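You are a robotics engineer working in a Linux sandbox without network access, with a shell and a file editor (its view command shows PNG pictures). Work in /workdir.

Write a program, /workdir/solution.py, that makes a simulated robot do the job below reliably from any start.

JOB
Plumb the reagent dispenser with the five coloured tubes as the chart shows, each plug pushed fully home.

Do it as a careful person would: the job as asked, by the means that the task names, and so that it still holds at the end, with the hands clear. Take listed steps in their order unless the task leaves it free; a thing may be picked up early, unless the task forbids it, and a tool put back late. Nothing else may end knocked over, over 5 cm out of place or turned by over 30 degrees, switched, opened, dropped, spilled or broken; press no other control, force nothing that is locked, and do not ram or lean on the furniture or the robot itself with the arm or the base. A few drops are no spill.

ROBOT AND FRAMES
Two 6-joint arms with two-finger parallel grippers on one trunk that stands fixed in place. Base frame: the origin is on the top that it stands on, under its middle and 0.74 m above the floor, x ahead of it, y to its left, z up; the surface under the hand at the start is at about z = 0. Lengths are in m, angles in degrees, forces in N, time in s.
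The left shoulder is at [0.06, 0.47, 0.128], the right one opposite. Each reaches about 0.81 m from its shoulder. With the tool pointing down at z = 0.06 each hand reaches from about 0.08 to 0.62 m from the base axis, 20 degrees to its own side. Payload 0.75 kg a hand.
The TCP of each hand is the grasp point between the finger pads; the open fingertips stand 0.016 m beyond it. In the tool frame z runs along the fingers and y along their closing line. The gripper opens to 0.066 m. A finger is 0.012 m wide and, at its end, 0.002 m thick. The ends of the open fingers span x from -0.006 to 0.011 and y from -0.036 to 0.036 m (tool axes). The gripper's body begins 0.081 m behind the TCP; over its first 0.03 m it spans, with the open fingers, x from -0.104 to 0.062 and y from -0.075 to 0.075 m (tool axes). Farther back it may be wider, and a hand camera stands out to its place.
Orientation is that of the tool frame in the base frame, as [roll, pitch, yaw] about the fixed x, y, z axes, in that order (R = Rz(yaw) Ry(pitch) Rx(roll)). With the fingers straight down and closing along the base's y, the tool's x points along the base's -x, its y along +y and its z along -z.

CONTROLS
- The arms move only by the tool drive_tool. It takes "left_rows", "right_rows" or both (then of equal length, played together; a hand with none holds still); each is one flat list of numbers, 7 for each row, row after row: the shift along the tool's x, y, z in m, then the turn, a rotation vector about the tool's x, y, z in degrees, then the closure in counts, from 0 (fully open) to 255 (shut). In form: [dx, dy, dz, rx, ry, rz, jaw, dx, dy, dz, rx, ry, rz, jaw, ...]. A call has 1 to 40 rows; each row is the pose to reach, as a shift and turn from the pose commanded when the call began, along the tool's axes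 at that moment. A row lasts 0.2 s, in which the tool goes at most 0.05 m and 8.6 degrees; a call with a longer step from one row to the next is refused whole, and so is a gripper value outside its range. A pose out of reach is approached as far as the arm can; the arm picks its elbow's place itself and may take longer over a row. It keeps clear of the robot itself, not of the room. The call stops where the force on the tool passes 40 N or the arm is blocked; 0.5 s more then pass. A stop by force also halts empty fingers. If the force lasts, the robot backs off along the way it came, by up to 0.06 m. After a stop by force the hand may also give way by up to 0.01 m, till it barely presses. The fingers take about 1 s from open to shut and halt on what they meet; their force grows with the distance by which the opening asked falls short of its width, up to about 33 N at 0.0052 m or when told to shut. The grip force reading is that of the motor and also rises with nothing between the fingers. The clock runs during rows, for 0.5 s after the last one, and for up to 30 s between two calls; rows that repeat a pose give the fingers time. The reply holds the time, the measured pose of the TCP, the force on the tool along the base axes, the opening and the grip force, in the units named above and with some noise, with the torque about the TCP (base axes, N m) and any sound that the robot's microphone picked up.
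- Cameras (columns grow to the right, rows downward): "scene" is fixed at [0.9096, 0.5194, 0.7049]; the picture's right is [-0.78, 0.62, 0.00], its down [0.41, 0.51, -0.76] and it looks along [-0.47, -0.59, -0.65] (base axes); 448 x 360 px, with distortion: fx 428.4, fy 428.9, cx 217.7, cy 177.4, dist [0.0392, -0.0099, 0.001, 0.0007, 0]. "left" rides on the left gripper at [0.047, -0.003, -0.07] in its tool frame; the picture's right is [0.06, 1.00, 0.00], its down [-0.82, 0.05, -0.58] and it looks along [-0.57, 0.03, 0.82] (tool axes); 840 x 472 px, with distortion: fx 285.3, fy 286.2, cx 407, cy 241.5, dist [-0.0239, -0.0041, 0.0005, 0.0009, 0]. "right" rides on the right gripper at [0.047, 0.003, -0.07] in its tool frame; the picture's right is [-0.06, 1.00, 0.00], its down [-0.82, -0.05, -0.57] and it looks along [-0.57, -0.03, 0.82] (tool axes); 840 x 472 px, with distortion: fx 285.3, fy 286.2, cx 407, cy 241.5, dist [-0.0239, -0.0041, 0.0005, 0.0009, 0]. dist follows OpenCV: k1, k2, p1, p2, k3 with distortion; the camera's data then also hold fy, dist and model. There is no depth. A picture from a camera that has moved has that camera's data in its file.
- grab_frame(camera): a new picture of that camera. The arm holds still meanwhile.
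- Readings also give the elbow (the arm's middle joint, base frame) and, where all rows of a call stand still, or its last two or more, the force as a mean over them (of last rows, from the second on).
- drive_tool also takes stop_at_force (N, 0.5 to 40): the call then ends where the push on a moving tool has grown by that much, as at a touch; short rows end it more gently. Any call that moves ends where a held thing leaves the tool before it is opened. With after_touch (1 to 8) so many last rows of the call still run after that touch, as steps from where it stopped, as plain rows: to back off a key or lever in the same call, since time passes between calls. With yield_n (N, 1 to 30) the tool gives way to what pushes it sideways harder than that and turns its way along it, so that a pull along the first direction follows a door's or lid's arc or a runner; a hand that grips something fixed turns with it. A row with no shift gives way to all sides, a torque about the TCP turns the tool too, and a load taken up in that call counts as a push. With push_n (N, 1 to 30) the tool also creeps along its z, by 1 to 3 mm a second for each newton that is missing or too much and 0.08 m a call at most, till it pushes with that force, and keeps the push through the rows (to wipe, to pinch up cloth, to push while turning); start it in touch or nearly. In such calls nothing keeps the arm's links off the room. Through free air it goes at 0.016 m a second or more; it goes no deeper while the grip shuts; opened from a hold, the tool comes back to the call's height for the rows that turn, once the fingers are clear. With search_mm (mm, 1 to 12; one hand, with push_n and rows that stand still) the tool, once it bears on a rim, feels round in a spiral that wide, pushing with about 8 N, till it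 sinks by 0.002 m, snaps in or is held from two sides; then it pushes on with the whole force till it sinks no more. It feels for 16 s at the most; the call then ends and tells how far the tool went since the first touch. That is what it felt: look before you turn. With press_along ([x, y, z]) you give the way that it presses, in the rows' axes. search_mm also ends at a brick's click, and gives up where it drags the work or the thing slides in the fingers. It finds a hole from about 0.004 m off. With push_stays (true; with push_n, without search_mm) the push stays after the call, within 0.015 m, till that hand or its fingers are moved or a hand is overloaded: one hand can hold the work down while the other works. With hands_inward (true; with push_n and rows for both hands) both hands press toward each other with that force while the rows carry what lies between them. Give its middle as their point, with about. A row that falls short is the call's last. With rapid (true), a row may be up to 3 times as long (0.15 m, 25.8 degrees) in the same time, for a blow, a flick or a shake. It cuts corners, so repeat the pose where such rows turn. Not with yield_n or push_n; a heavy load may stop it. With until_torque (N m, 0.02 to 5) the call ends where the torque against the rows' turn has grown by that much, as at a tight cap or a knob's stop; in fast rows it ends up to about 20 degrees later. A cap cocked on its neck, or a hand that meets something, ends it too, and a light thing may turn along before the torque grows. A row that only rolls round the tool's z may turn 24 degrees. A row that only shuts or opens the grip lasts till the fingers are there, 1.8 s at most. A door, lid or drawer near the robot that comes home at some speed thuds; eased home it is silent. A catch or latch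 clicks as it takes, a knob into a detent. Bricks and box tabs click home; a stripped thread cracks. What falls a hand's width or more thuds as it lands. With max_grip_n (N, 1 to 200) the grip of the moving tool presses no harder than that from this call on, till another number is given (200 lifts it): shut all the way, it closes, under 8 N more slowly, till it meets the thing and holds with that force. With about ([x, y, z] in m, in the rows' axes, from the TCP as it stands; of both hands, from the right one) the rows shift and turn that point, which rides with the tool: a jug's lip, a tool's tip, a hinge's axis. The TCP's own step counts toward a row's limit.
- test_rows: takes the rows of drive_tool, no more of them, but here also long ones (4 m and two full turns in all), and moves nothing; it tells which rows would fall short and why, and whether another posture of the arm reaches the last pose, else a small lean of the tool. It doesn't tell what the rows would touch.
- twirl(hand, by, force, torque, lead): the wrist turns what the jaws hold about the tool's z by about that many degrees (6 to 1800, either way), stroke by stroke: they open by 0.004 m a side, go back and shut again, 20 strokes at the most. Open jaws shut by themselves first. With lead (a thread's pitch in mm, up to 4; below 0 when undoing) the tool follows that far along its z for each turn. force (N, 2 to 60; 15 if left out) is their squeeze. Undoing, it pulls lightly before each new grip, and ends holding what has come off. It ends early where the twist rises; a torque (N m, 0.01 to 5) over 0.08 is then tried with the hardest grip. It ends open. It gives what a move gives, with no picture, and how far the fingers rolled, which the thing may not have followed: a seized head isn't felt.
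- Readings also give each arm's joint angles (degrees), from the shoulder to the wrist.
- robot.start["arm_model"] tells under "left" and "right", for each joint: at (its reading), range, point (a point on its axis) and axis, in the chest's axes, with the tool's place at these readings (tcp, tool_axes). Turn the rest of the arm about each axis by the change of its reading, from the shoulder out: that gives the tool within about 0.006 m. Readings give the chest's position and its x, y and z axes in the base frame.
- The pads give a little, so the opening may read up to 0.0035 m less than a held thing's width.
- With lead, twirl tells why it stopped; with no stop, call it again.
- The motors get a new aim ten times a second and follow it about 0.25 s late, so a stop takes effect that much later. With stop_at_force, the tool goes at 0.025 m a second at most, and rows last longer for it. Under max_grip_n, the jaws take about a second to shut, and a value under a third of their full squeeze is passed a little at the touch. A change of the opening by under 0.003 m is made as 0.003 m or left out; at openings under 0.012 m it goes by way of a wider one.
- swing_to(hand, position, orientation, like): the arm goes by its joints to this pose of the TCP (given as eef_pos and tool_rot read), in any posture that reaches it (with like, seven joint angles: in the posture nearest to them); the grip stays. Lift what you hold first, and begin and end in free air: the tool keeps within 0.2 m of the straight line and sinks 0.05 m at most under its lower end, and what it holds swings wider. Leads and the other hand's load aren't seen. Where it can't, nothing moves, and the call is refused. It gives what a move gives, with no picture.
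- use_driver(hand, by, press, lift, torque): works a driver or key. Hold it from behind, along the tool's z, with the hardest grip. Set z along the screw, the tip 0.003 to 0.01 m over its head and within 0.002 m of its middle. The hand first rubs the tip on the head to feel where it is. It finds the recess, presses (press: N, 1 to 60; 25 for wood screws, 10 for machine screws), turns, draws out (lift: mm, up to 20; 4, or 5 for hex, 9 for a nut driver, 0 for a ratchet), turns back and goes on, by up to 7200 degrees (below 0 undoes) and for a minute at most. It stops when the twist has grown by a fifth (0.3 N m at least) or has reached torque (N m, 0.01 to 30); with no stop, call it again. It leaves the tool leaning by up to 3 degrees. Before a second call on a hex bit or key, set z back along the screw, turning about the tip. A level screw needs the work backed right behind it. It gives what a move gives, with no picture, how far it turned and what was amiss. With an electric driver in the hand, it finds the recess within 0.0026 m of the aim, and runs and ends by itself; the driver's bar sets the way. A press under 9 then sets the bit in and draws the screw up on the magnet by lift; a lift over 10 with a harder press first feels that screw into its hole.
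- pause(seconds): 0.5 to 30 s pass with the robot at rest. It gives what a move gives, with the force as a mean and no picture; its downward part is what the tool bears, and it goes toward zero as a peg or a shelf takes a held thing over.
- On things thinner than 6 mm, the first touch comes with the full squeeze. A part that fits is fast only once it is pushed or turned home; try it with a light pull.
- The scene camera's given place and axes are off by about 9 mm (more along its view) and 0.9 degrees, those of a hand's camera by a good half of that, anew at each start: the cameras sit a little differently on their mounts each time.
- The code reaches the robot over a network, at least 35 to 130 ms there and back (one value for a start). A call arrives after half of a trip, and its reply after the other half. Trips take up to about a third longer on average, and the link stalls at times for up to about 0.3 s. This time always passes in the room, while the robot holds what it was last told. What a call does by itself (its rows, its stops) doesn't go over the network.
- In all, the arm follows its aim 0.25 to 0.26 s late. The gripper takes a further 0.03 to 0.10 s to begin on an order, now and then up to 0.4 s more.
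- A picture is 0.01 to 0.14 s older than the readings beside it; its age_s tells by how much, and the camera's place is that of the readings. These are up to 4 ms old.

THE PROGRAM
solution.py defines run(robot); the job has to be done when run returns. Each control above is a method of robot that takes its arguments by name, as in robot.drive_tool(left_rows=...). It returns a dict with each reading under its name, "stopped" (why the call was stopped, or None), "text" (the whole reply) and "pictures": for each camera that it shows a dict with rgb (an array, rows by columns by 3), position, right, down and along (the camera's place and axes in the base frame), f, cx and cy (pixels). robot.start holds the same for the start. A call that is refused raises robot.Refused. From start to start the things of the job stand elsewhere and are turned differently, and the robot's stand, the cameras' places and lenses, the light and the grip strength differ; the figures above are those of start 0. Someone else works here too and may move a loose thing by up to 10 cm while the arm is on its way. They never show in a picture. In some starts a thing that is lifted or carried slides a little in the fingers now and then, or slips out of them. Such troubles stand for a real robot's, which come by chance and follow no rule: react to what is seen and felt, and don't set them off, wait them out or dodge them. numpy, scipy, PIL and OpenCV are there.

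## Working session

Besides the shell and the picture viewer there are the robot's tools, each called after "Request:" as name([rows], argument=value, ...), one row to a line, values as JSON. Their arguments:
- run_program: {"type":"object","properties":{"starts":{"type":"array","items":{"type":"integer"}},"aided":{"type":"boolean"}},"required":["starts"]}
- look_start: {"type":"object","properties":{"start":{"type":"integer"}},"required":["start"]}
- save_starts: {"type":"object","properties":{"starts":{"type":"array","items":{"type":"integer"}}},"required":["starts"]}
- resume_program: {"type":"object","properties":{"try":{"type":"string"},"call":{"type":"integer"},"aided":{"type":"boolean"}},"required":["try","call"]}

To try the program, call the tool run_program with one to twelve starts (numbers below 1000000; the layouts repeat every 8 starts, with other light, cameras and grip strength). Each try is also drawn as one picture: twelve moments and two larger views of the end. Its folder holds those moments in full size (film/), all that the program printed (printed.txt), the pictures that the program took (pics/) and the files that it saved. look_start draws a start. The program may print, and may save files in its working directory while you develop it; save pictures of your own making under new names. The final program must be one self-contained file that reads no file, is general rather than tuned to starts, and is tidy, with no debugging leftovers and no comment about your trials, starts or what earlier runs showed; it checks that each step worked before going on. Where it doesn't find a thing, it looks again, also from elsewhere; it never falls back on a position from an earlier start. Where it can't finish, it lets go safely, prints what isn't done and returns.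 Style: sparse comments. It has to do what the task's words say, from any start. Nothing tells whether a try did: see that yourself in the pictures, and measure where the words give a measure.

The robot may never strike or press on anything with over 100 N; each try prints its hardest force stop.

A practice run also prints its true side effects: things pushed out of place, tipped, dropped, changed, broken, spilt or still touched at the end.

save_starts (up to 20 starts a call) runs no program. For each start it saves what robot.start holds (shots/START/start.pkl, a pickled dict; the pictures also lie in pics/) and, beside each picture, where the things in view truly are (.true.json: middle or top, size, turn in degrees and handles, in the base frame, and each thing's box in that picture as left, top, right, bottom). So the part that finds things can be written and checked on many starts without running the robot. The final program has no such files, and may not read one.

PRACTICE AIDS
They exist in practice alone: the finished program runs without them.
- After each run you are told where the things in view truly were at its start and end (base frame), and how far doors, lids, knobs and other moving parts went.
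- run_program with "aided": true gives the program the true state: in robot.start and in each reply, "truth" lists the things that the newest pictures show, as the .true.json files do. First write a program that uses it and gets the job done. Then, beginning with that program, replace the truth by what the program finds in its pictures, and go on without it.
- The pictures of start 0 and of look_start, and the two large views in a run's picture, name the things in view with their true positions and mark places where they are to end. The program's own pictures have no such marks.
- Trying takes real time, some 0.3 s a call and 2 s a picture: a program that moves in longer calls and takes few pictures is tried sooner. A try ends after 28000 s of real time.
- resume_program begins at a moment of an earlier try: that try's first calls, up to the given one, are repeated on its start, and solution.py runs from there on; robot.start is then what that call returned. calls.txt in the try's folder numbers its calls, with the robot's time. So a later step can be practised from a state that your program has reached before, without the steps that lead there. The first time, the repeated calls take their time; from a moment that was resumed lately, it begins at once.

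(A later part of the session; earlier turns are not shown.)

```bash
cd /workdir; wc -l src/*.py; cat src/p9_job.py
```

```text
   329 src/p1_geom.py
    44 src/p2_model.py
   410 src/p3_vision.py
   267 src/p4_plugs.py
   243 src/p5_arm.py
   196 src/p6_room.py
   232 src/p7_survey.py
   246 src/p8_plan.py
   665 src/p9_job.py
  2632 total


# ---------------------------------------------------------------- the job

PROBES = 0.001 * np.array([(1.3, 0), (2.9, 0), (-0.3, 0), (1.6, 0), (4.2, 0), (-1.6, 0), (1.6, 1.5), (1.6, -1.5), (3.2, 0)])
FORCES = (8, 11, 14, 17, 20, 23, 26)
PLUG_GAP = (0.0115, 0.0175)
CATCHING_GAP = 0.036


class Tube:
    """What is known of one tube; `ports` tells which arm takes which port, in their order."""

    def __init__(self, colour, ports, plugs):
        self.colour, self.ports = colour, ports
        self.missed, self.way_back, self.regrips, self.may_be_wound = [], [], 0, False
        a, b = (mouth(port) for port in ports.values())
        self.middle = (a + b) / 2
        self.place = plugs[0].frame.p if plugs else self.middle * [0, 1, 0] + [0.14, 0, 0]
        self.length = 0.23 + 0.77 * abs(a[1] - b[1])
        self.between_tails, self.tether = self.length - 2 * norm(TAIL), self.length - 0.1

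    def partner(self, port):
        return next(other for other in self.ports.values() if other != port)

    def arm_for(self, port):
        return next(arm for arm, own in self.ports.items() if own == port)


class Job:
    def __init__(self, robot):
        self.link = Link(robot)
        self.arms = [Arm(self.link, side) for side in SIDES]
        self.room = Room(self.arms)
        self.survey, self.planner = Survey(self.link, self.room), Planner(self.room)
        self.tubes, self.unsure = [], {}

    # ---- taking hold and letting go

    def grab(self, arm, plug):
        expected = arm.tool.inverse() @ plug.frame
        arm.grip(0)
        if not PLUG_GAP[0] < arm.gap < PLUG_GAP[1]:
            raise Trouble("the fingers did not close on the plug")
        arm.held = Plug(plug.colour, plug_frame(expected.p * [1, 0, 1], expected.R[:, 2] * [1, 0, 1], expected.R[:, 0]))
        arm.leans = [arm.held.lean]

    def close_in(self, arm, plug, frame, grasp, last=0.02):
        """From a stand-off, homes in on the plug by eye and takes it; the last look is from `last` metres back."""
        first = None
        for back in (0.05, 0.02, last, last, last):
            arm.settle((frame @ grasp).back(back), 0.002, 1 if back else 2)
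            before, plug = plug, follow_plug(plug, arm.look())
            if plug is None or (plug.lying and (norm(plug.frame.p - before.frame.p) > 0.009 or angle(plug.axis, before.axis) > 20)):
                raise Trouble("the plug is no longer where it was")
            first = first or plug
            if norm(plug.frame.p - first.frame.p) > 0.035:
                raise Trouble("the plug moves away from the hand")
            frame = plug_frame(plug.frame.p, plug.axis * [1, 1, not plug.lying], frame.R[:, 0])
            frame = frame if plug.lying else within_reach(arm, frame, grasp)
            if back == last and norm(plug.frame.p - before.frame.p) < 0.004:
                break
        arm.settle(frame @ grasp, tries=2)
        self.grab(arm, plug)

    @staticmethod
    def inspect(arm):
        """Measures how the plug sits in the fingers, unless it is hidden; returns the picture."""
        view, colour = arm.look(), arm.held.colour
        if arm.gap < PLUG_GAP[0]:
            raise Trouble("the plug slipped out of the fingers")
        own = view.at(arm.mount)
        own.mask = np.zeros_like(view.mask)
        fit = fit_held(own, arm.held)
        if fit.match > 0.37:
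            # The camera sees the plug side on, so one picture can misjudge its lean.
            plug = Plug(colour, fit.frame)
            arm.leans = arm.leans[-2:] + [plug.lean]
            arm.held = Plug(colour, refine_plug([own], colour, plug.tipped(np.median(arm.leans)).frame, 0.003, 1, (3, 2, 2), True).frame)
        return view

    def takers(self, tube):
        """The port for which each arm would take a loose plug of the tube."""
        seated = self.seated(tube)
        if not seated:
            return tube.ports
        port = tube.partner(seated[0])
        return {arm: port for arm in self.arms if arm is tube.arm_for(port) or self.planner.seat_room(arm, grasp_pose(), port, seated[0]) > 0.003}

    def suits(self, tube, arm, grasp, well=False):
        """Whether the arm can plug in what it holds with this grasp; `well` asks for about as good a grasp as any."""
        port = self.takers(tube).get(arm)
        if port is None:
            return False
        spare, best = (self.planner.seat_room(arm, one, port, tube.partner(port)) for one in (grasp, grasp_pose()))
        return spare > -0.001 and (not well or (41 < angle(grasp.R[:, 2], UP) < 68 and spare > min(0.002, best - 0.004)))

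    def ways_to_pick(self, tube, plugs):
        ways, takers = [], self.takers(tube)
        for arm, plug in itertools.product(self.arms, plugs):
            others = [Post((0, 0), BODY_RADIUS, (-0.012, 0.02), p.frame) for p in plugs if p is not plug]
            missed = sum(norm(plug.frame.p - place) < 0.015 for place in tube.missed)
            port = takers.get(arm) or next(iter(takers.values()))
            for cost, frame, grasp in self.planner.grasps_for(arm, plug, port, tube.partner(port), others=others)[:8]:
                ways.append((cost + missed * (2 + 2 * self.room.random.random()), arm, plug, frame, grasp))
        return sorted(ways, key=lambda way: way[0])

    def fetch(self, tube, plug):
        """Draws in a plug that lies too far out for a proper grasp, pinching it whichever way a hand can; tells whether one could."""
        for arm, start, end in self.planner.pulls(plug)[:4]:
            self.survey.make_way(arm)
            path = self.room.route({arm: arm.chain.solve(start.shifted(0.04 * UP))})
            if path is not None:
                arm.grip(WIDE)
                follow([arm], path)
                arm.settle(start, 0.002, 2)
                arm.grip(0)
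                tube.place = end.out(PAD)
                arm.slide(end, 0.01)
                arm.grip(WIDE)
                arm.slide(end.shifted(0.04 * UP))
                return True
        return False

    def pick(self, tube, choosy=False):
        """Takes a loose plug of the tube; when `choosy`, only if it is soon found and can be gripped well enough to be plugged in."""
        ways, seated = [], self.seated(tube)
        for plugs in itertools.islice(self.survey.search(tube.colour, tube.place), 4 if choosy else None):
            if seated and plugs:
                plugs = plugs[:1]
                self.room.thicket.span(tube.colour, [seat_frame(seated[0], 0).out(TAIL), plugs[0].frame.out(TAIL)], tube.between_tails)
                for view in self.survey.views:
                    self.room.thicket.carve(view, self.room.screens())
            if ways := self.ways_to_pick(tube, plugs):
                break
            if not choosy and any(self.fetch(tube, plug) for plug in plugs if plug.lying and plug.frame.p[0] > 0.15):
                return
        ways = [way for way in ways if not choosy or self.suits(tube, way[1], way[-1])]
        for _, arm, plug, frame, grasp in ways[:4]:
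            self.survey.make_way(arm)
            path = self.room.route({arm: arm.chain.solve((frame @ grasp).back(0.05))})
            if path is not None:
                break
        else:
            raise Trouble("no loose plug within reach")
        self.room.thicket.drop(tube.colour)
        tube.place = plug.frame.p
        tube.missed.append(plug.frame.p)
        sides = finger_room(frame, [other for other in plugs if other is not plug]) if grasp.R[1, 1] ** 2 > 0.99 else (OPEN / 2,) * 2
        arm.grip(sum(sides))
        follow([arm], path)
        self.close_in(arm, plug, frame, grasp.shifted([0, (sides[1] - sides[0]) / 2, 0]))
        tube.missed.pop()
        arm.slide(arm.tool.back(0.02).shifted(0.02 * UP))
        self.inspect(arm)

    def reins(self, tube, arm):
        """A test for paths of the arm that keeps the tube slack, where its other end is fixed or held."""
        other = self.room.other(arm)
        ends = [seat_frame(port, 0).out(TAIL) for port in self.seated(tube)] + ([other.tail(other.q)] if other.held else [])
        if not ends:
            return None
        most = max(tube.tether - 0.015, norm(arm.tail(arm.q) - ends[0]) + 0.004)
        return lambda paths: most - norm(arm.tail(paths[arm]) - ends[0])

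    def unwound(self, tube, limits, paths):
        """A test for paths with the tube in both hands: it stays slack, and leads to neither hand's camera side nor behind it."""
        postures = dict(zip(self.arms, np.broadcast_arrays(*(paths.get(arm, arm.q) for arm in self.arms))))
        tails = {arm: arm.tail(q) for arm, q in postures.items()}
        span = norm(np.subtract(*tails.values()))
        spare = [max(tube.tether, span[0]) + 0.004 - span]
        for arm, q in postures.items():
            lead = unit((arm.chain.tool(q).inverse() @ Pose(tails[self.room.other(arm)])).p)[:, [0, 2]] * [1, -1]
            most = np.maximum(lead[-1], lead[0] - 4 * (span[0] - span[:, None])) + 0.05
            spare.append(0.1 * (np.maximum(limits, most) - lead).min(1))
        return np.min(spare, 0)

    @staticmethod
    def over_table(arm, paths):
        """A test for paths on which a tube that trails from the hand comes down between the dispenser and the table's edge."""
        tails = arm.tail(paths[arm])
        off = np.abs(tails[:, 0] - 0.12)
        return np.maximum((off[[0, -1]] + 0.004 - 0.15 * norm(tails[:, None] - tails[[0, -1]])).max(1), 0.04) - off

    def lay_down(self, tube, arm):
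        """Puts the held plug on the table; unless the other hand has the tube too, so that it can be gripped well from there."""
        reins, seated, other = self.reins(tube, arm), self.seated(tube), self.room.other(arm)
        if not reins and arm.tool.p[2] < 0.8 * tube.length:
            with contextlib.suppress(Trouble):
                self.dangle(tube, arm)
        origin = other.tail(other.q) if other.held else mouth(seated[0]) if seated else tube.place
        takers = [] if other.held else self.takers(tube)
        tools = self.planner.resting_poses(arm, takers, origin, (0.55 if reins else 0.8) * tube.length, self.survey.litter)
        tools = list(itertools.islice((tool for tool in tools if not reins or reins({arm: arm.chain.solve(tool)}) > 0.01), 10))
        tests = [reins or functools.partial(self.over_table, arm)]
        if other.held:
            tests = [functools.partial(self.unwound, tube, limits) for limits in ((0.5, 0.35), (1, 0.55), (1, 1))]
        for test, tool in itertools.product(tests, tools):
            path = self.room.route({arm: arm.chain.solve(tool.shifted(0.03 * UP))}, leeway=test, effort=150)
            if path is not None:
                break
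        else:
            raise NoRoom("no room to lay the plug down")
        follow([arm], path, 0.025)
        arm.settle(tool, 0.002, 2)
        tube.place = arm.tool.out(PAD) * [1, 1, 0]
        self.let_go(arm)
        self.withdraw(arm)

    def hand_over(self, tube, arm):
        """Leaves the tube to the other hand, so that this one can take its plug afresh; only the lower hand may just let go."""
        tube.regrips += 1
        if tube.way_back:
            path, tube.way_back = np.array(tube.way_back), []
            follow(list(tube.ports), path, 0.025)
        if self.room.other(arm).tool.p[2] - arm.tool.p[2] < 0.6 * tube.length:
            with contextlib.suppress(NoRoom):
                self.lay_down(tube, arm)
        if arm.held:
            lower = min(self.arms, key=lambda one: one.tool.p[2])
            tube.place = lower.tool.out(PAD)
            tube.missed.append(tube.place)
            self.let_go(lower)

    @staticmethod
    def let_go(arm):
        arm.grip(0.027)
        arm.slide(arm.tool.back(0.035), 0.012)

    def ways_out(self, arm, aside):
        """Paths by which the hand may step aside by so much and draw back, the straightest and clearest first."""
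        ways, start = [], arm.tool.shifted(aside * arm.tool.R[:, 1] + 0.6 * abs(aside) * UP)
        for k, (back, up) in enumerate(((0.07, 0), (0.06, 0.025), (0.045, 0.05), (0.03, 0.07), (0, 0.08))):
            path = np.vstack([arm.chain.solve(line) for line in (arm.tool.line_to(start), start.line_to(start.back(back).shifted(up * UP)))])
            if arm.chain.slack(path).min() > -2 and self.room.clearance(arm, path).min() > min(self.room.clearance(arm, arm.q) - 0.002, 0.005):
                ways.append((0.3 * k + 100 * self.room.brush(arm, path).sum(-1).mean(), path[:, None]))
        return [path for _, path in sorted(ways, key=lambda way: way[0])]

    def withdraw(self, arm):
        """Draws the hand out from under the tube that it has let go of; narrowed fingers shed a loop that lies round one of them."""
        arm.grip(0.008)
        ways = [path for aside in (0, 0.035, -0.035) for path in self.ways_out(arm, aside)[:1]]
        for path in ways:
            with contextlib.suppress(Trouble):
                creep([arm], path)
                return
        if ways:
            raise Trouble("the hand does not come free of the tube")

    def give_way(self, tube, arm):
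        """Parks the empty hand without taking it through the tube."""
        ends = [seat_frame(port, 0).out(TAIL) for port in self.seated(tube)] + [other.tail(other.q) for other in self.holders()]
        if len(ends) == 2:
            self.room.thicket.span(tube.colour, ends, tube.between_tails)
        elif self.holders():
            self.room.thicket.span(tube.colour, [ends[0], tube.place], norm(ends[0] - tube.place) + 0.01)
        try:
            self.survey.park(arm)
        finally:
            if len(self.seated(tube)) < 2:
                self.room.thicket.drop(tube.colour)

    # ---- getting the second plug into the other hand

    def plugging_posture(self, tube, arm):
        port = tube.ports[arm]
        return arm.chain.solve(self.planner.best_seat(arm, port, grasp_pose(), tube.partner(port))[0] @ grasp_pose())

    def present(self, tube, holder, rotations, offsets):
        """Holds the tube so that its free plug hangs where the other hand can get at it."""
        near = self.plugging_posture(tube, self.room.other(holder))
        for tool, place in self.planner.hanging_holds(holder, rotations, offsets, tube.middle, near, tube.missed)[:6]:
            q = holder.chain.solve(tool)
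            if self.room.route({holder: q}, 0.03) is not None:
                if len(rise := self.planner.steep_way(holder, q, tube.length)):
                    follow([holder], rise[:, None], 0.025)
                self.room.go({holder: q}, 0.025, margin=0.03)
                tube.place = place
                return
        raise Trouble("no room to let the tube hang")

    def dangle(self, tube, holder):
        g = grid(yaw=np.arange(-120, 121, 15), pitch=(-15, 0, 15, 30, 50), roll=np.arange(0, 360, 30))
< truncated lines 295-355 >
... caught on something")
            turns = rz(np.arange(-45, 46, 15))
            offset = plug.frame.p - holder.tool.p - 0.03 * UP * (plug.frame.p[2] < 0.03)
            self.survey.park(catcher)
            self.room.hanging = []
            self.present(tube, holder, turns @ holder.tool.R, turns @ offset)
        else:
            raise Trouble("the free plug is out of reach")
        path, frame, grasp = way
        catcher.grip(CATCHING_GAP)
        follow([catcher], path)
        try:
            self.close_in(catcher, plug, frame, grasp, last=0)
        except Trouble:
            catcher.grip(CATCHING_GAP)
            catcher.slide(catcher.tool.back(0.05))
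            raise

    def catch(self, tube, holder):
        """Lets the tube hang from one hand and takes its free plug with the other."""
        catcher, tube.way_back = self.room.other(holder), []
        self.give_way(tube, catcher)
        self.dangle(tube, holder)
        try:
            self.take_hanging(tube, holder, catcher)
        except Trouble:
            tube.missed.append(tube.place)
            self.survey.make_way(holder)
            raise
        finally:
            self.room.hanging = []
        for arm in self.arms:
            self.inspect(arm)
        tube.tether = max(norm(holder.tail(holder.q) - catcher.tail(catcher.q)), 0.6 * tube.length)

    # ---- plugging in

    def carry(self, tube, first):
        """Takes the first arm's plug over its port, while the other hand follows with its own as near as it may."""
        second, port = self.room.other(first), tube.ports[first]
        later = tube.partner(port)
        seat, _ = self.planner.best_seat(first, port, first.grasp, later, first.q)
        hover = (seat @ first.grasp).shifted(HOVER * UP)
        busy = first.chain.solve(Pose([hover.p + 0.02 * UP, hover.p - HOVER * UP, hover.back(0.06).p], [hover.R] * 3))

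        postures = self.planner.waiting_postures(second, later, port, busy, tube.tether)
        for limits, drag, count in (((0.15, 0.3), 0.0005, 4), ((0.5, 0.35), 0.0005, 4), ((0.5, 0.45), 0.0015, 3), ((1, 1), 0.0015, 5)):
            for q in postures[:count]:
                path = self.room.route({first: busy[0], second: q}, leeway=functools.partial(self.unwound, tube, limits), most_drag=drag)
                if path is not None:
                    creep([first, second], path)
                    tube.way_back[:0] = list(path[::-1])
                    return seat
        raise Trouble("no clear way to the ports")

    def follow_on(self, tube, arm, port):
        """Takes the second plug of a tube over its port."""
        seat, _ = self.planner.best_seat(arm, port, arm.grasp, tube.partner(port), arm.q)
        creep([arm], self.room.way({arm: arm.chain.solve((seat @ arm.grasp).shifted((HOVER + 0.02) * UP))}, leeway=self.reins(tube, arm)))
        return seat

    def locate(self, arm, port):
        """What has to be put before the arm's poses to make them true near this port."""
        view = self.inspect(arm)
        body = Post((0, 0), BODY_RADIUS + 0.001, (-0.02, BODY_HALF + 0.001))
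        nose = Post((0, 0), NOSE.radius + 0.001, (0, NOSE.z[1] + 0.001))
        fit = sight_port(view, port, self.room.plugged, [part.placed(arm.tool @ arm.held.frame) for part in (body, nose)])
        return fit.frame @ view.pose.inverse() if fit.found > 14 else Pose()

    def align(self, arm, port, seat):
        """Brings the plug's nose over the bore by eye; returns the seat and the tool's pose for it, as the arm's readings have them."""
        home = seat @ arm.grasp
        for attempt in range(5):
            arm.settle(home.shifted(HOVER * UP), 0.001, 2)
            goal = self.locate(arm, port).inverse() @ seat
            tilt = (goal @ arm.grasp).step_to(arm.tool)[3:]
            # The plug has some play between the pads, so the last of its tilt is only halved.
            tip = goal.out(NOSE.z[1] * UP)
            home = Pose(tip, turn(tilt * (0.5 if attempt else 0))) @ (goal @ arm.grasp).shifted(-tip)
            miss = (arm.tool @ arm.held.frame).out(NOSE.z[1] * UP) - tip - HOVER * UP
            if norm(miss) < 0.0035 and norm(tilt) < np.radians(4 + 1.5 * attempt):
                return goal, home
        raise Trouble(f"the plug could not be lined up with {port}")

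    @staticmethod
    def height(arm, goal):
        return (arm.tool @ arm.held.frame).p[2] - goal.p[2]

    def find_bore(self, arm, port, seat):
        """Feels for the bore with light pushes till the nose is in it; returns the seat as the arm's own readings have it."""
        for attempt, (ahead, aside) in enumerate(PROBES):
            if attempt % 3 == 0:
                arm.leans = arm.leans[-1:] if attempt else arm.leans
                goal, aligned = self.align(arm, port, seat)
            home = aligned.shifted(goal.R @ [-ahead, aside, 0])
            arm.settle(home.shifted(0.013 * UP), 0.0007, 2)
            arm.press(home.shifted(0.01 * UP), 1)
            arm.press(home.shifted(0.0085 * UP), 4)
            if 0.0082 < self.height(arm, goal) < 0.0102:
                arm.press(home.shifted(0.0075 * UP), 7)
            if self.height(arm, goal) < 0.0082:
                self.inspect(arm)
                if angle(arm.tool.R @ arm.held.axis, -UP) > 18:
                    raise Trouble("the plug has tipped in the fingers")
                if self.height(arm, goal) < 0.0092:
                    return goal
        raise Trouble(f"the bore of {port} was not found")

    def insert(self, tube, arm, port, seat):
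        self.link.heard, tube.place = "", mouth(port) * [0, 1, 0] + [0.06, 0, 0]
        try:
            goal = self.find_bore(arm, port, seat)
        except Trouble:
            arm.slide(arm.tool.shifted(0.02 * UP))
            raise
        self.room.plugged[port], self.unsure[port] = tube.colour, arm
        self.push_home(arm, port, goal, fresh=True)

    def push_home(self, arm, port, goal, fresh=False):
        """Pushes ever harder till one push after the snap, lets go and checks by eye; a plug that is `fresh` in its port has to snap."""
        home = goal @ arm.grasp
        home = home.shifted((arm.tool.p - home.p) * [1, 1, 0])
        try:
            for force in FORCES:
                last = "snap" in self.link.heard
                arm.press(home.shifted(max(self.height(arm, goal) - 0.003, -0.001) * UP), force)
                if last or self.height(arm, goal) < -0.004:
                    break
            arm.press(arm.tool, 0)
        finally:
            self.let_go(arm)
        height, _ = self.examine(arm, port)
        self.withdraw(arm)
        snapped = "snap" in self.link.heard
        if not (snapped if height is None else height < PROUD and (snapped or not fresh)):
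            raise Trouble(f"the plug in {port} is not home")
        del self.unsure[port]

    def examine(self, arm, port):
        """How far the plug in the port is from home (None if unseen), and the correction for the arm's poses."""
        view = arm.look()
        true = view.at(sight_port(view, port, self.room.plugged, []).frame)
        return standing_height(true, port, self.room.plugged[port]), true.pose @ view.pose.inverse()

    def retake(self, tube, arm, port):
        """Grips the plug that is in the port; returns its seat as the arm's own readings have it."""
        seat, _ = self.planner.best_seat(arm, port, grasp_pose(), tube.partner(port), arm.q)
        if not self.room.other(arm).held:
            self.survey.make_way(arm)
        arm.grip(0.027)
        self.room.go({arm: arm.chain.solve((seat @ grasp_pose()).back(0.04))})
        height, correction = self.examine(arm, port)
        goal = correction.inverse() @ seat
        plug = Plug(tube.colour, goal.shifted(max(height or 0, 0) * UP))
        arm.settle((plug.frame @ grasp_pose()).back(0.015), 0.002, 1)
        arm.settle(plug.frame @ grasp_pose(), tries=2)
        try:
            self.grab(arm, plug)
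        except Trouble:
            if height is None and arm.gap < PLUG_GAP[0]:
                self.forget(port)
            self.let_go(arm)
            raise
        self.link.heard = ""
        return goal

    def forget(self, port):
        del self.room.plugged[port]
        self.unsure.pop(port, None)

    def unplug(self, tube, arm, port):
        if port.startswith("bottle"):
            raise Trouble(f"pulling the plug would lift {port}")
        goal = self.retake(tube, arm, port)
        self.unsure[port], start = arm, arm.tool
        for force in FORCES:
            arm.press(start.shifted((self.height(arm, goal) + 0.003) * UP), -force)
            if self.height(arm, goal) > 0.008:
                break
        else:
            self.let_go(arm)
            raise Trouble(f"the plug in {port} does not come out")
        self.forget(port)
        arm.slide(start.shifted(0.035 * UP), 0.01)
        self.inspect(arm)

    # ---- the course of the work

    def seated(self, tube):
        return [port for port in tube.ports.values() if port in self.room.plugged]

    def holders(self):
        return [arm for arm in self.arms if arm.held]

    def done(self, tube):
        return all(port in self.room.plugged and port not in self.unsure for port in tube.ports.values())

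    def advance(self, tube, stuck):
        """Does the next step for the tube from whatever state it is in; when `stuck` there, goes a step back instead."""
        seated, holders, first = self.seated(tube), self.holders(), next(iter(tube.ports))
        unsure = [port for port in seated if port in self.unsure]
        poor = [arm for arm in holders if stuck or not self.suits(tube, arm, arm.grasp, not seated and tube.regrips < 2)]
        if unsure and not stuck:
            self.push_home(self.unsure[unsure[0]], unsure[0], self.retake(tube, self.unsure[unsure[0]], unsure[0]))
        elif unsure:
            self.unplug(tube, self.unsure.pop(unsure[0]), unsure[0])
        elif seated and holders:
            self.give_way(tube, self.room.other(holders[0]))
            if poor:
                self.lay_down(tube, holders[0])
            else:
                port = tube.partner(seated[0])
                self.insert(tube, holders[0], port, self.follow_on(tube, holders[0], port))
        elif seated and stuck and not seated[0].startswith("bottle"):
            self.unplug(tube, tube.arm_for(seated[0]), seated[0])
        elif not holders:
            self.pick(tube, choosy=bool(seated) and not seated[0].startswith("bottle"))
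        elif len(holders) == 2 and poor:
            self.hand_over(tube, first if stuck and tube.way_back else min(poor, key=lambda arm: arm.tool.p[2]))
        elif len(holders) == 2:
            self.insert(tube, first, tube.ports[first], self.carry(tube, first))
        elif stuck or tube.regrips > 2:
            tube.regrips = 0
            self.lay_down(tube, holders[0])
            tube.missed.append(tube.place + BODY_FLAT * UP)
        else:
            self.catch(tube, holders[0])

    def recover(self, tube):
        """Notes which hands have lost their plugs, and opens them."""
        self.room.hanging, tube.may_be_wound = [], tube.may_be_wound or bool(self.holders())
        self.room.part()
        if len(self.seated(tube)) < 2:
            self.room.thicket.drop(tube.colour)
        for arm in self.arms:
            if arm.jaw == 255 and not (arm.held and arm.gap > PLUG_GAP[0]):
                with contextlib.suppress(Trouble):
                    arm.grip(OPEN)

    def plumb(self, tube):
        failures, setbacks, tube.regrips = collections.Counter(), 0, 0
        for _ in range(30):
            if self.done(tube) or setbacks >= 12:
                break
            state = len(self.seated(tube)), len(self.holders()), sum(port in self.unsure for port in tube.ports.values())
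            stuck = failures[state] >= (5 if state == (0, 1, 0) else 2)
            try:
                self.advance(tube, stuck)
                failures[state] = 0
            except Trouble as trouble:
                print(f"{tube.colour} tube: {trouble}")
                failures[state], setbacks = 0 if stuck else failures[state] + 1, setbacks + 1
                self.recover(tube)
        self.clear_hands(tube)

    def clear_hands(self, tube):
        for arm in self.holders():
            try:
                self.lay_down(tube, arm)
            except Trouble:
                with contextlib.suppress(Trouble):
                    arm.grip(OPEN)
        for arm in self.arms + self.arms:
            with contextlib.suppress(Trouble):
                self.give_way(tube, arm)

    def trace(self):
        """Learns anew where the fitted tubes run."""
        for tube in self.tubes:
            self.room.thicket.drop(tube.colour)
            if len(self.seated(tube)) == 2:
                self.room.thicket.span(tube.colour, [seat_frame(port, 0).out(TAIL) for port in self.seated(tube)], tube.between_tails)
        with contextlib.suppress(Trouble):
            self.survey.trace()

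    def check_ports(self):
        """Marks as unsure the plugs that aren't seen to be home; it is stricter after a tug."""
        limit, self.link.tugged = CLEARLY_HOME if self.link.tugged else HOME, False
        for port, height in self.survey.gauge().items():
            if height is not None and height > limit:
                self.unsure[port] = next(tube.arm_for(port) for tube in self.tubes if port in tube.ports.values())

    def prepare(self):
        for last in (False, False, True):
            try:
                wanted = self.survey.begin()
                break
            except Trouble:
                if last:
                    raise
        plugs, stacked = self.survey.find_tubes()
        self.tubes = [Tube(colour, ports, plugs[colour]) for colour, ports in self.planner.schedule(wanted, plugs, stacked)]

    def work(self):
        self.prepare()
        for _ in range(3):
            for tube in self.tubes:
                if not self.done(tube):
                    self.plumb(tube)
                    self.trace()
            self.check_ports()
            if all(self.done(tube) for tube in self.tubes) and not self.link.tugged:
                return

    def retire(self):
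        for tube in self.tubes:
            if any(arm.held.colour == tube.colour for arm in self.holders()):
                self.clear_hands(tube)
        for arm in self.arms + self.arms:
            with contextlib.suppress(Trouble):
                self.survey.park(arm)


def run(robot):
    job = Job(robot)
    try:
        job.work()
    except (Trouble, ValueError, IndexError) as trouble:
        print(f"Stopped: {trouble}")
    job.retire()
    missing = [colour for colour in COLOURS if not any(tube.colour == colour and job.done(tube) for tube in job.tubes)]
    print(f"Not plumbed: {', '.join(missing)}" if missing else "All five tubes are plumbed.")
```

```bash
cd /workdir; sed -n 288,360p src/p9_job.py; cat src/p8_plan.py
```

```text
        hang = (0.15 * (1 - np.cos(bend)) - tube.length) * UP - 0.11 * np.sin(bend) * level(heading(axes))
        self.present(tube, holder, rotations, rotations @ holder.held.frame.p + hang)
        if tube.may_be_wound:
            self.shed(holder)
            tube.may_be_wound = False

    def shed(self, arm):
        """Rolls the raised hand to both sides, so that a loop of the tube slides off it."""
        rolls = arm.q + np.arange(-150, 151, 5)[:, None] * np.eye(6)[5]
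        tail_down = (arm.chain.tool(rolls).R @ arm.held.axis)[:, 2] > -0.15
        rolls = rolls[tail_down & (arm.chain.slack(rolls) > min(arm.chain.slack(arm.q), 3) - 1) & (self.room.clearance(arm, rolls) > 0.01)]
        for q in [rolls[0], rolls[-1], arm.q] if len(rolls) else []:
            self.room.go({arm: q})
            self.link.wait(1)

    def still_view(self, arm, view, colour):
        """Waits till the tube has stopped swinging; returns a picture from where the arm is."""
        for seconds in (0.5, 8, 8, 8, 8):
            self.link.wait(seconds)
            before, view = view, arm.look()
            if np.sum((view.layer(colour) > 0.6) & (before.gaps(colour) > 2.5)) < 25:
                break
        return view

    def spot_hanging(self, tube, catcher, place, near):
        """The plug that hangs near this place, and the course of its tube."""
        holder = self.room.other(catcher)
        top = holder.tail(holder.q)
        tools, cost = self.planner.catch_costs(catcher, place, near)
        best = tools[np.argmin(cost)]
        facing, views = heading(best.R[:, 2]), []
        self.room.hanging = [Post(place[:2], 0.05, (0, top[2]))]
        for wide, rise in ((40, 0), (45, 0), (60, 0), (90, 0.08), (180, 0.08)):
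            postures = self.room.viewpoints(catcher, place + rise * UP, (0.2, 0.27), (20, 55), (facing - wide, facing + wide), 4000, catcher.chain.solve(best), wide)
            eyes = [view.pose.p for view in views] + [9 * UP]
            view = self.survey.view(catcher, postures[cdist((catcher.chain.tool(postures) @ catcher.mount).p, eyes).min(1) > 0.07])
            if view is not None:
                views = views[-2:] + [view if views else self.still_view(catcher, view, tube.colour)]
                for plug in self.survey.plugs_in(views, tube.colour) if views[1:] else []:
                    hangs = norm(plug.frame.p - top) < tube.length and plug.frame.p[2] < top[2] - 0.06
                    if hangs and (rise or norm((plug.frame.p - place)[:2]) < 0.1):
                        self.room.hanging = []
                        return plug, hanging_tube(views, plug, top)
        raise Trouble("the free plug was not found")

    def take_hanging(self, tube, holder, catcher):
        port, near = tube.ports[catcher], self.plugging_posture(tube, catcher)
        for good in (4.5, 7, np.inf):
            plug, cord = self.spot_hanging(tube, catcher, tube.place, near)
            slack_or_taut = Cord(np.vstack([cord.points, np.linspace(plug.frame.out(TAIL), holder.tail(holder.q), 40)]))
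            ways = [] if plug.lying else self.planner.grasps_for(catcher, plug, port, tube.partner(port), cord=slack_or_taut, near=near)
            self.room.hanging = [cord, Post(plug.frame.p[:2], 0.012, (0, plug.frame.p[2]))]
            paths = ((self.room.route({catcher: catcher.chain.solve((frame @ grasp).back(0.05))}), frame, grasp) for cost, frame, grasp in ways[:4] if cost < good)
            if way := next((way for way in paths if way[0] is not None), None):
                break
            if norm((plug.frame.p - holder.tool.p)[:2]) > 0.12:
                raise Trouble("the hanging tube has caught on something")
            turns = rz(np.arange(-45, 46, 15))
            offset = plug.frame.p - holder.tool.p - 0.03 * UP * (plug.frame.p[2] < 0.03)
            self.survey.park(catcher)
            self.room.hanging = []
            self.present(tube, holder, turns @ holder.tool.R, turns @ offset)
        else:
            raise Trouble("the free plug is out of reach")
        path, frame, grasp = way
        catcher.grip(CATCHING_GAP)
        follow([catcher], path)
        try:
            self.close_in(catcher, plug, frame, grasp, last=0)
        except Trouble:
            catcher.grip(CATCHING_GAP)
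            catcher.slide(catcher.tool.back(0.05))
            raise


# ---------------------------------------------------------------- choosing poses

PAD = np.array([0.0025, 0, 0.0125])
LEAN = 53.0
HOVER = 0.0145
OPEN, WIDE = 0.029, 0.05
HEADINGS = np.arange(0, 360, 5.0)


def grasp_pose(lean=LEAN, flip=0.0, yaw=0.0):
    """The tool in a plug's frame, leaning by so many degrees from the plug's axis toward its x."""
    R = rx(yaw) @ ry(-lean) @ rz(flip)
    return Pose(-0.0015 * UP - R @ PAD, R)


def well_placed(grasp):
    """Whether the pads are on the plug's body, with the camera on the side of its nose."""
    pad = grasp.out(PAD)
    return grasp.R[1, 1] > 0.9 and -0.012 < pad[0] < 0.006 and -0.01 < pad[2] < 0.0035


def finger_room(frame, others):
    """How far to the -y and the +y side of a plug the fingers should come down, so as to pass between it and the others."""
    near = [p[1] for other in others if abs((p := frame.into(other.frame.p))[2]) < 0.025 and abs(p[0]) < 0.012]
    return [max(min([OPEN / 2] + [abs(y) / 2 - 0.001 for y in near if y * sign > 0]), 0.0085) for sign in (-1, 1)]


def within_reach(arm, frame, grasp):
    """A hanging plug's frame, turned as little as brings the grasp within the arm's reach."""
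    g = grid(roll=np.arange(-24, 25, 4), tip=np.arange(-6, 7, 2))
    frames = frame @ Pose(np.zeros((len(g["tip"]), 3)), rz(g["roll"]) @ ry(g["tip"]))
    slack = np.minimum(*(arm.chain.slack(arm.chain.solve((frames @ grasp).back(back))) for back in (0, 0.02)))
    return frames[np.argmin(np.abs(g["roll"]) / 10 + np.abs(g["tip"]) / 5 - np.minimum(slack, 0))]


class Planner:
    def __init__(self, room):
        self.room, self.arms = room, room.arms

    def ease(self, arm, tools, gap, solids=None):
        """How much room the arm has with the tool in these poses, in metres; nearness to a joint's limit counts as less."""
        q = arm.chain.solve(tools)
        ease = 0.002 * arm.chain.slack(q).clip(-10, 10)
        able = ease > 0
        if able.any():
            ease[able] = np.minimum(ease[able], self.room.free(arm, q[able], solids, gap=gap, tips=False))
        return ease

    def seat_ease(self, arm, port, grasp, solids):
        """For each of HEADINGS, the room that the arm has while it pushes a plug into the port."""
        seats = seat_frame(port, HEADINGS) @ grasp
        return np.min([self.ease(arm, tools, 0.02, solids) for tools in (seats.shifted(-0.001 * UP), seats.shifted(0.04 * UP), seats.back(0.035))], 0)

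    def brushing(self, arm, tools, gap):
        """What speaks against these poses of the tool, as they are among the fitted tubes."""
        q = arm.chain.solve(tools)
        return np.where(np.isnan(q).any(-1), 1.0, 100 * self.room.brush(arm, np.nan_to_num(q), gap=gap).sum(-1))

    def best_seat(self, arm, port, grasp, partner, near=None):
        """The plug's frame in the port that suits the arm best, and the room it then has; `partner` is the tube's other port."""
        seats = seat_frame(port, HEADINGS)
        ease = self.seat_ease(arm, port, grasp, self.room.solids(set(self.room.plugged) - {port} | {partner}))
        q = arm.chain.solve(seats @ grasp)
        cost = 6 * np.exp(-ease / 0.005) + np.exp(-arm.chain.slack(q) / 15) + 0.5 * level(HEADINGS) @ unit(mouth(partner) - mouth(port))
        tools = seats @ grasp
        cost += sum(self.brushing(arm, way, 0.02) for way in (tools, tools.shifted(0.04 * UP), tools.back(0.05), tools.back(0.1))) / 3
        eyes = (tools @ arm.mount).p + HOVER * UP
        cost += 3 * hidden_by([stem(other)[0] for other in self.room.plugged if other != port], mouth(port), eyes)
        best = np.argmin(cost + np.nan_to_num(norm(q - (q if near is None else near))) / 200)
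        return seats[best], ease[best]

    def seat_room(self, arm, grasp, port, partner):
        """The room that the arm has when it pushes a plug that is held like this into the port; below zero if it can't."""
        sound = 35 < angle(grasp.R[:, 2], UP) < 79 and well_placed(grasp)
        return self.best_seat(arm, port, grasp, partner)[1] if sound else -1.0

    def schedule(self, wanted, plugs, stacked):
        """Orders the tubes and shares out their ports so that the hands have most room: (colour, {arm: port}).

        Other things being equal, upper tubes go before lower ones and outer ones before inner ones.
        """
        bare = {(arm, port): self.seat_ease(arm, port, grasp_pose(), self.room.solids(())) for arm in self.arms for port in PORTS}
        beside = {(arm, port, other): self.seat_ease(arm, port, grasp_pose(), stem(other))
                  for arm, port in bare for other in PORTS if 0 < abs(PORTS[other][0] - PORTS[port][0]) < 0.12}

        def cost(arm, port, taken, done):
            ease = np.min([bare[arm, port]] + [beside.get((arm, port, other), bare[arm, port]) for other in taken], 0).max()
            arches = sum(np.prod([PORTS[end][0] - PORTS[port][0] for end in wanted[colour]]) < 0 for colour in done)
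            return 6 * np.exp(-ease / 0.003) + arches

        plans = {frozenset(): (0.0, [])}
        for count in range(len(COLOURS)):
            for done, (sum_so_far, steps) in [item for item in plans.items() if len(item[0]) == count]:
                taken = [port for colour in done for port in wanted[colour]]
                for colour, (a, b), flip in itertools.product(COLOURS, (self.arms, self.arms[::-1]), (1, -1)):
                    first, second = wanted[colour][::flip]
                    crossed = (a.side == "left") == (PORTS[first][0] < PORTS[second][0])
                    total = sum_so_far + cost(a, first, taken, done) + cost(b, second, taken + [first], done)
                    total += 0.5 * crossed + 2 * first.startswith("bottle") + 0.8 * sum(lower == colour and upper not in done for upper, lower in stacked)
                    total += 0.05 * count * max([0] + [abs(plug.frame.p[1]) for plug in plugs[colour]])
                    if colour not in done and total < plans.get(done | {colour}, (np.inf,))[0]:
                        plans[done | {colour}] = (total, steps + [(colour, {a: first, b: second})])
        return plans[frozenset(COLOURS)][1]

    def grasps(self, arm, plug, others=(), cord=None, near=None):
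        """The arm's ways to take the plug, the best first: cost, the plug's frame, and the tool in it."""
        if plug.lying:
            g = grid(lean=(LEAN, 47, 60, 70, 80, 90, 105, 120), flip=(0, 180), yaw=(0, -12, 12, -24, 24), roll=(0,))
        else:
            g = grid(lean=(LEAN, 47, 59, 65, 75, 90, 115), flip=(0, 180), yaw=(0,), roll=np.arange(0, 360, 10))
        frames = plug_frame(plug.frame.p, plug.axis) @ Pose(np.zeros((len(g["roll"]), 3)), rz(g["roll"]))
        # A hanging plug is taken deeper into the fingers, as it is hard to tell how far off it is.
        grasps = grasp_pose(g["lean"], g["flip"], g["yaw"]).shifted([-0.004 if cord else 0, 0, 0])
        tools = frames @ grasps
        ease = np.minimum(self.ease(arm, tools, 0.03), self.ease(arm, tools.back(0.05), 0.03))
        able = np.nonzero(ease > 0.001)[0]
        q = arm.chain.solve(tools[able])
        apart = [self.room.apart(arm, postures, gap=0.03) for postures in (q, arm.chain.solve(tools[able].back(0.05)))]
        ease[able] = np.minimum(ease[able], np.min(apart, 0) - 0.01)
        cost = np.abs(g["lean"] - LEAN) / 10 + g["flip"] / 60 + np.abs(g["yaw"]) / 12 + 4 * np.exp(-ease / 0.005) + 30 * plug.clutter
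        cost[able] += 2 * np.exp(-self.room.free(arm, q, others, gap=0.028).clip(0) / 0.003) + norm(q - (q if near is None else near)) / 100
        cost[able] += (self.brushing(arm, tools[able], 0.03) + self.brushing(arm, tools[able].back(0.05), 0.03)) / 2
        if cord and len(able):
            cost[able] += 6 * np.exp(-self.room.free(arm, q, [cord], gap=0.036).clip(-0.002) / 0.005)
        return [(cost[k], frames[k], grasps[k]) for k in np.argsort(cost) if ease[k] > 0.001]

    def grasps_for(self, arm, plug, port, partner, **scene):
        """Like `grasps`, with more cost for those that leave little or no room at the port."""
        ways, rooms = [], {}
        for cost, frame, grasp in self.grasps(arm, plug, **scene)[:40]:
            kind = round(angle(grasp.R[:, 2], UP) / 3), grasp.R[1, 1] > 0
            if kind not in rooms:
                rooms[kind] = self.seat_room(arm, grasp, port, partner)
            ways.append((cost + 3 * np.exp(-max(rooms[kind], 0) / 0.004), frame, grasp))
        return sorted(ways, key=lambda way: way[0])

    def pulls(self, plug):
        """Ways to pinch a lying plug at any angle and draw it inward, the best first: the arm, and its tool before and after."""
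        g = grid(lean=(47, 60, 75), flip=(0, 180), yaw=np.arange(0, 360, 12), way=(130, 155, 180, 205, 230))
        starts = plug_frame(plug.frame.p, plug.axis) @ grasp_pose(g["lean"], g["flip"], g["yaw"])
        ends, ways = starts.shifted(0.07 * level(g["way"]) + 0.003 * UP), []
        for arm in self.arms:
            stations = [tools.shifted(rise * UP) for tools in (starts, ends) for rise in (0, 0.04)]
            ease = np.min([self.ease(arm, tools, WIDE) for tools in stations], 0)
            cost = 4 * np.exp(-ease / 0.005) + np.abs(level(g["yaw"])[:, 1]) + np.abs(g["way"] - 180) / 50 + self.brushing(arm, ends, WIDE)
            ways += [(cost[k], arm, starts[k], ends[k]) for k in np.nonzero(ease > 0.003)[0]]
        return [way[1:] for way in sorted(ways, key=lambda way: way[0])]

    def catch_costs(self, arm, place, near):
        """The tool's poses for taking a plug that hangs straight down at the place, and what speaks against each."""
        tools = plug_frame(place + 0 * level(HEADINGS), 0 * level(HEADINGS) - UP, level(HEADINGS)) @ grasp_pose()
        q = np.nan_to_num(arm.chain.solve(tools))
        cost = 6 * np.exp(-self.ease(arm, tools, 0.03).clip(-0.002) / 0.007) + norm(q - near).clip(0, 200) / 100
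        cost += self.brushing(arm, tools, 0.03).clip(0, 20)
        return tools, ndimage.uniform_filter1d(cost, 5, mode="wrap")

    def hanging_holds(self, holder, rotations, offsets, middle, near, avoid):
        """Poses for the holder's tool with the places where the free plug then hangs, the best first.

        With the tool in one of the `rotations`, the free plug hangs at that one's offset from it. The other hand
        has to take it, in a posture like `near`; the tube is then to go to `middle`. Places like those in `avoid` come later.
        """
        catcher = self.room.other(holder)
        g = grid(x=(0.11, 0.14, 0.17), y=np.arange(-0.24, 0.25, 0.03), z=(0.07, 0.1, 0.13, 0.17))
        places = np.c_[g["x"], g["y"], g["z"]]
        catching = np.array([self.catch_costs(catcher, place, near)[1].min() for place in places])
        catching += np.abs(g["y"] - middle[1]) / 0.15 + g["z"] / 0.2 + 0.3 * self.room.random.random(len(places))
        catching += 4 * np.exp(-self.room.thicket.distance(places[:, None] + np.arange(0, 0.2, 0.02)[:, None] * UP).min(1) / 0.025)
        catching += sum(np.exp(-norm(places - place) / 0.04) for place in avoid)
        holds, bending = [], 0.8 * (1 - (rotations @ holder.held.axis)[:, 2])
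        for k in np.argsort(catching)[:60]:
            tools = Pose(places[k] - offsets, rotations)
            q = holder.chain.solve(tools)
            cost = 6 * np.exp(-holder.chain.slack(q).clip(-20) / 8) + np.nan_to_num(norm(q - holder.q)) / 200 + bending
            best = np.argsort(cost)[:40]
            best = best[(holder.chain.slack(q[best]) > 0) & (self.room.free(holder, q[best]) > 0.02)]
            holds += [(cost[j] + catching[k], tools[j], places[k]) for j in best[:1]]
        return [hold[1:] for hold in sorted(holds, key=lambda hold: hold[0])]

    def steep_way(self, arm, goal, length, count=400):
        """Postures that lead up toward the goal while the held plug rises steeply, so that its tube isn't dragged over the others."""
        draw, grasp = self.room.random, arm.held.frame.inverse()
        paths, costs = arm.q[None, None], np.zeros(1)
        low, high = (arm.chain.tool(np.array([arm.q, goal])) @ arm.held.frame).p[:, 2]
        least, loosest = self.room.clearance(arm, arm.q) - 0.002, min(arm.chain.slack(arm.q), 0)
        for z in np.arange(low + 0.02, high - 0.01, 0.02):
            parents = draw.integers(len(paths), size=count)
            before = paths[parents, -1]
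            turned = before + (goal - before) * draw.uniform(0, 0.04 / max(high - z, 0.08), (count, 1)) + draw.normal(0, 3, (count, 6))
            drift = draw.normal(size=(count, 3)) * draw.uniform(0, 0.02, (count, 1)) * [1, 1, 0]
            places = (arm.chain.tool(before) @ arm.held.frame).p + drift + 0.02 * UP
            q = np.nan_to_num(arm.chain.solve(Pose(places, (arm.chain.tool(turned) @ arm.held.frame).R) @ grasp))
            slack, clearance = arm.chain.slack(q), self.room.clearance(arm, q)
            able = (slack > loosest) & (np.abs(q - before).max(1) < 25) & (clearance > min(least + 0.2 * (z - low), 0.025))
            cost = costs[parents] + 100 * (norm(drift) + drift[:, 0].clip(0)) * max(1.3 - z / length, 0.1) + (norm(q - before) / 30) ** 2
            cost += 0.5 * np.exp(-slack.clip(0) / 6) + np.exp(-clearance.clip(0) / 0.015) + 100 * self.room.brush(arm, q).sum(-1)
            best = np.argsort(cost + norm(q - goal) / 15)
            best = best[able[best]][:25]
            if not len(best):
                break
            paths, costs = np.concatenate([paths[parents[best]], q[best, None]], 1), cost[best]
        return paths[0, 1:]

    def waiting_postures(self, arm, port, partner, busy, tether):
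        """Where the arm may wait near its port, while the other one in the `busy` postures plugs in the tube's other end."""
        seat, _ = self.best_seat(arm, port, arm.grasp, partner, arm.q)
        g = grid(x=np.arange(-0.12, 0.19, 0.03), y=np.arange(-0.15, 0.16, 0.03), z=(0.03, 0.06, 0.1, 0.14, 0.18), yaw=(0, -30, 30))
        shifts = np.c_[g["x"], g["y"], g["z"]]
        tools = Pose(seat.p + shifts, rz(g["yaw"]) @ seat.R) @ arm.grasp
        q = arm.chain.solve(tools)
        able = (self.ease(arm, tools, 0.015) > 0.015) & (norm(arm.tail(q) - seat_frame(partner, 0).out(TAIL)) < tether - 0.03)
        q, cost = q[able], (norm(shifts) / 0.05 + np.abs(g["yaw"]) / 60)[able]
        apart = np.min([self.room.apart(arm, q, theirs) for theirs in busy], 0)
        cost += 4 * np.exp(-apart / 0.01) + 2 * self.brushing(arm, tools[able], 0.015)
        return [q[k] for k in np.argsort(cost) if apart[k] > 0.005]

    def resting_poses(self, arm, takers, origin, stretch, litter):
        """Poses of the tool that lay its plug on the open table, the best first.

        One of the `takers`, if any, is to grip it well there. The tube comes from `origin`, and needs `stretch` of table;
        `litter` tells what lies around places.
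        """
        yaws = np.arange(0, 360, 15)
        g = grid(x=(0.08, 0.1, 0.125), y=np.arange(-0.45, 0.43, 0.03), yaw=yaws)
        places = np.c_[g["x"], g["y"], np.full(len(g["x"]), BODY_FLAT)]
        retakes, costs = plug_frame(places, level(g["yaw"])) @ grasp_pose(), []
        for taker in takers:
            ease = np.minimum(self.ease(taker, retakes, 0.03), self.ease(taker, retakes.back(0.05), 0.03))
            costs.append(12 * np.exp(-ease.clip(0) / 0.004) + self.brushing(taker, retakes, 0.03))
        cost = ndimage.uniform_filter1d(np.min(costs or [0 * g["x"]], 0).reshape(-1, len(yaws)), 3, mode="wrap").ravel()
        drawn = (places - origin) * [1, 1, 0]
        cost += (angle(drawn, level(g["yaw"])) / 45) ** 2 + np.maximum(stretch - norm(drawn), 0) / 0.05 + np.abs(g["y"]).clip(0.33) / 0.07
        spots = places[::len(yaws)]
        curtains = np.linspace(origin * [1, 1, 0], spots, 12, axis=1)[:, :, None] + np.arange(0, 0.2, 0.03)[:, None] * UP
        cost += (30 * litter(spots) + 2 * np.exp(-self.room.thicket.distance(curtains).min((1, 2)) / 0.02)).repeat(len(yaws))
        options = []
        for dip, rise in ((0, 0.0025), (15, 0.005), (45, 0.012)):
            tools = plug_frame(places + rise * UP, (rz(g["yaw"]) @ ry(dip))[..., 0]) @ arm.grasp
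            ease = np.minimum(self.ease(arm, tools, 0.03), self.ease(arm, tools.shifted(0.03 * UP), 0.03))
            able = np.nonzero(ease > 0.002)[0]
            q = arm.chain.solve(tools[able])
            own = dip / 25 + 3 * np.exp(-ease[able] / 0.004) + norm(q - arm.q) / 150 + self.brushing(arm, tools[able], 0.03)
            options += [(total, tools[k]) for k, total, apart in zip(able, cost[able] + own, self.room.apart(arm, q)) if apart > 0.01]
        return [tool for _, tool in sorted(options, key=lambda option: option[0])]
```

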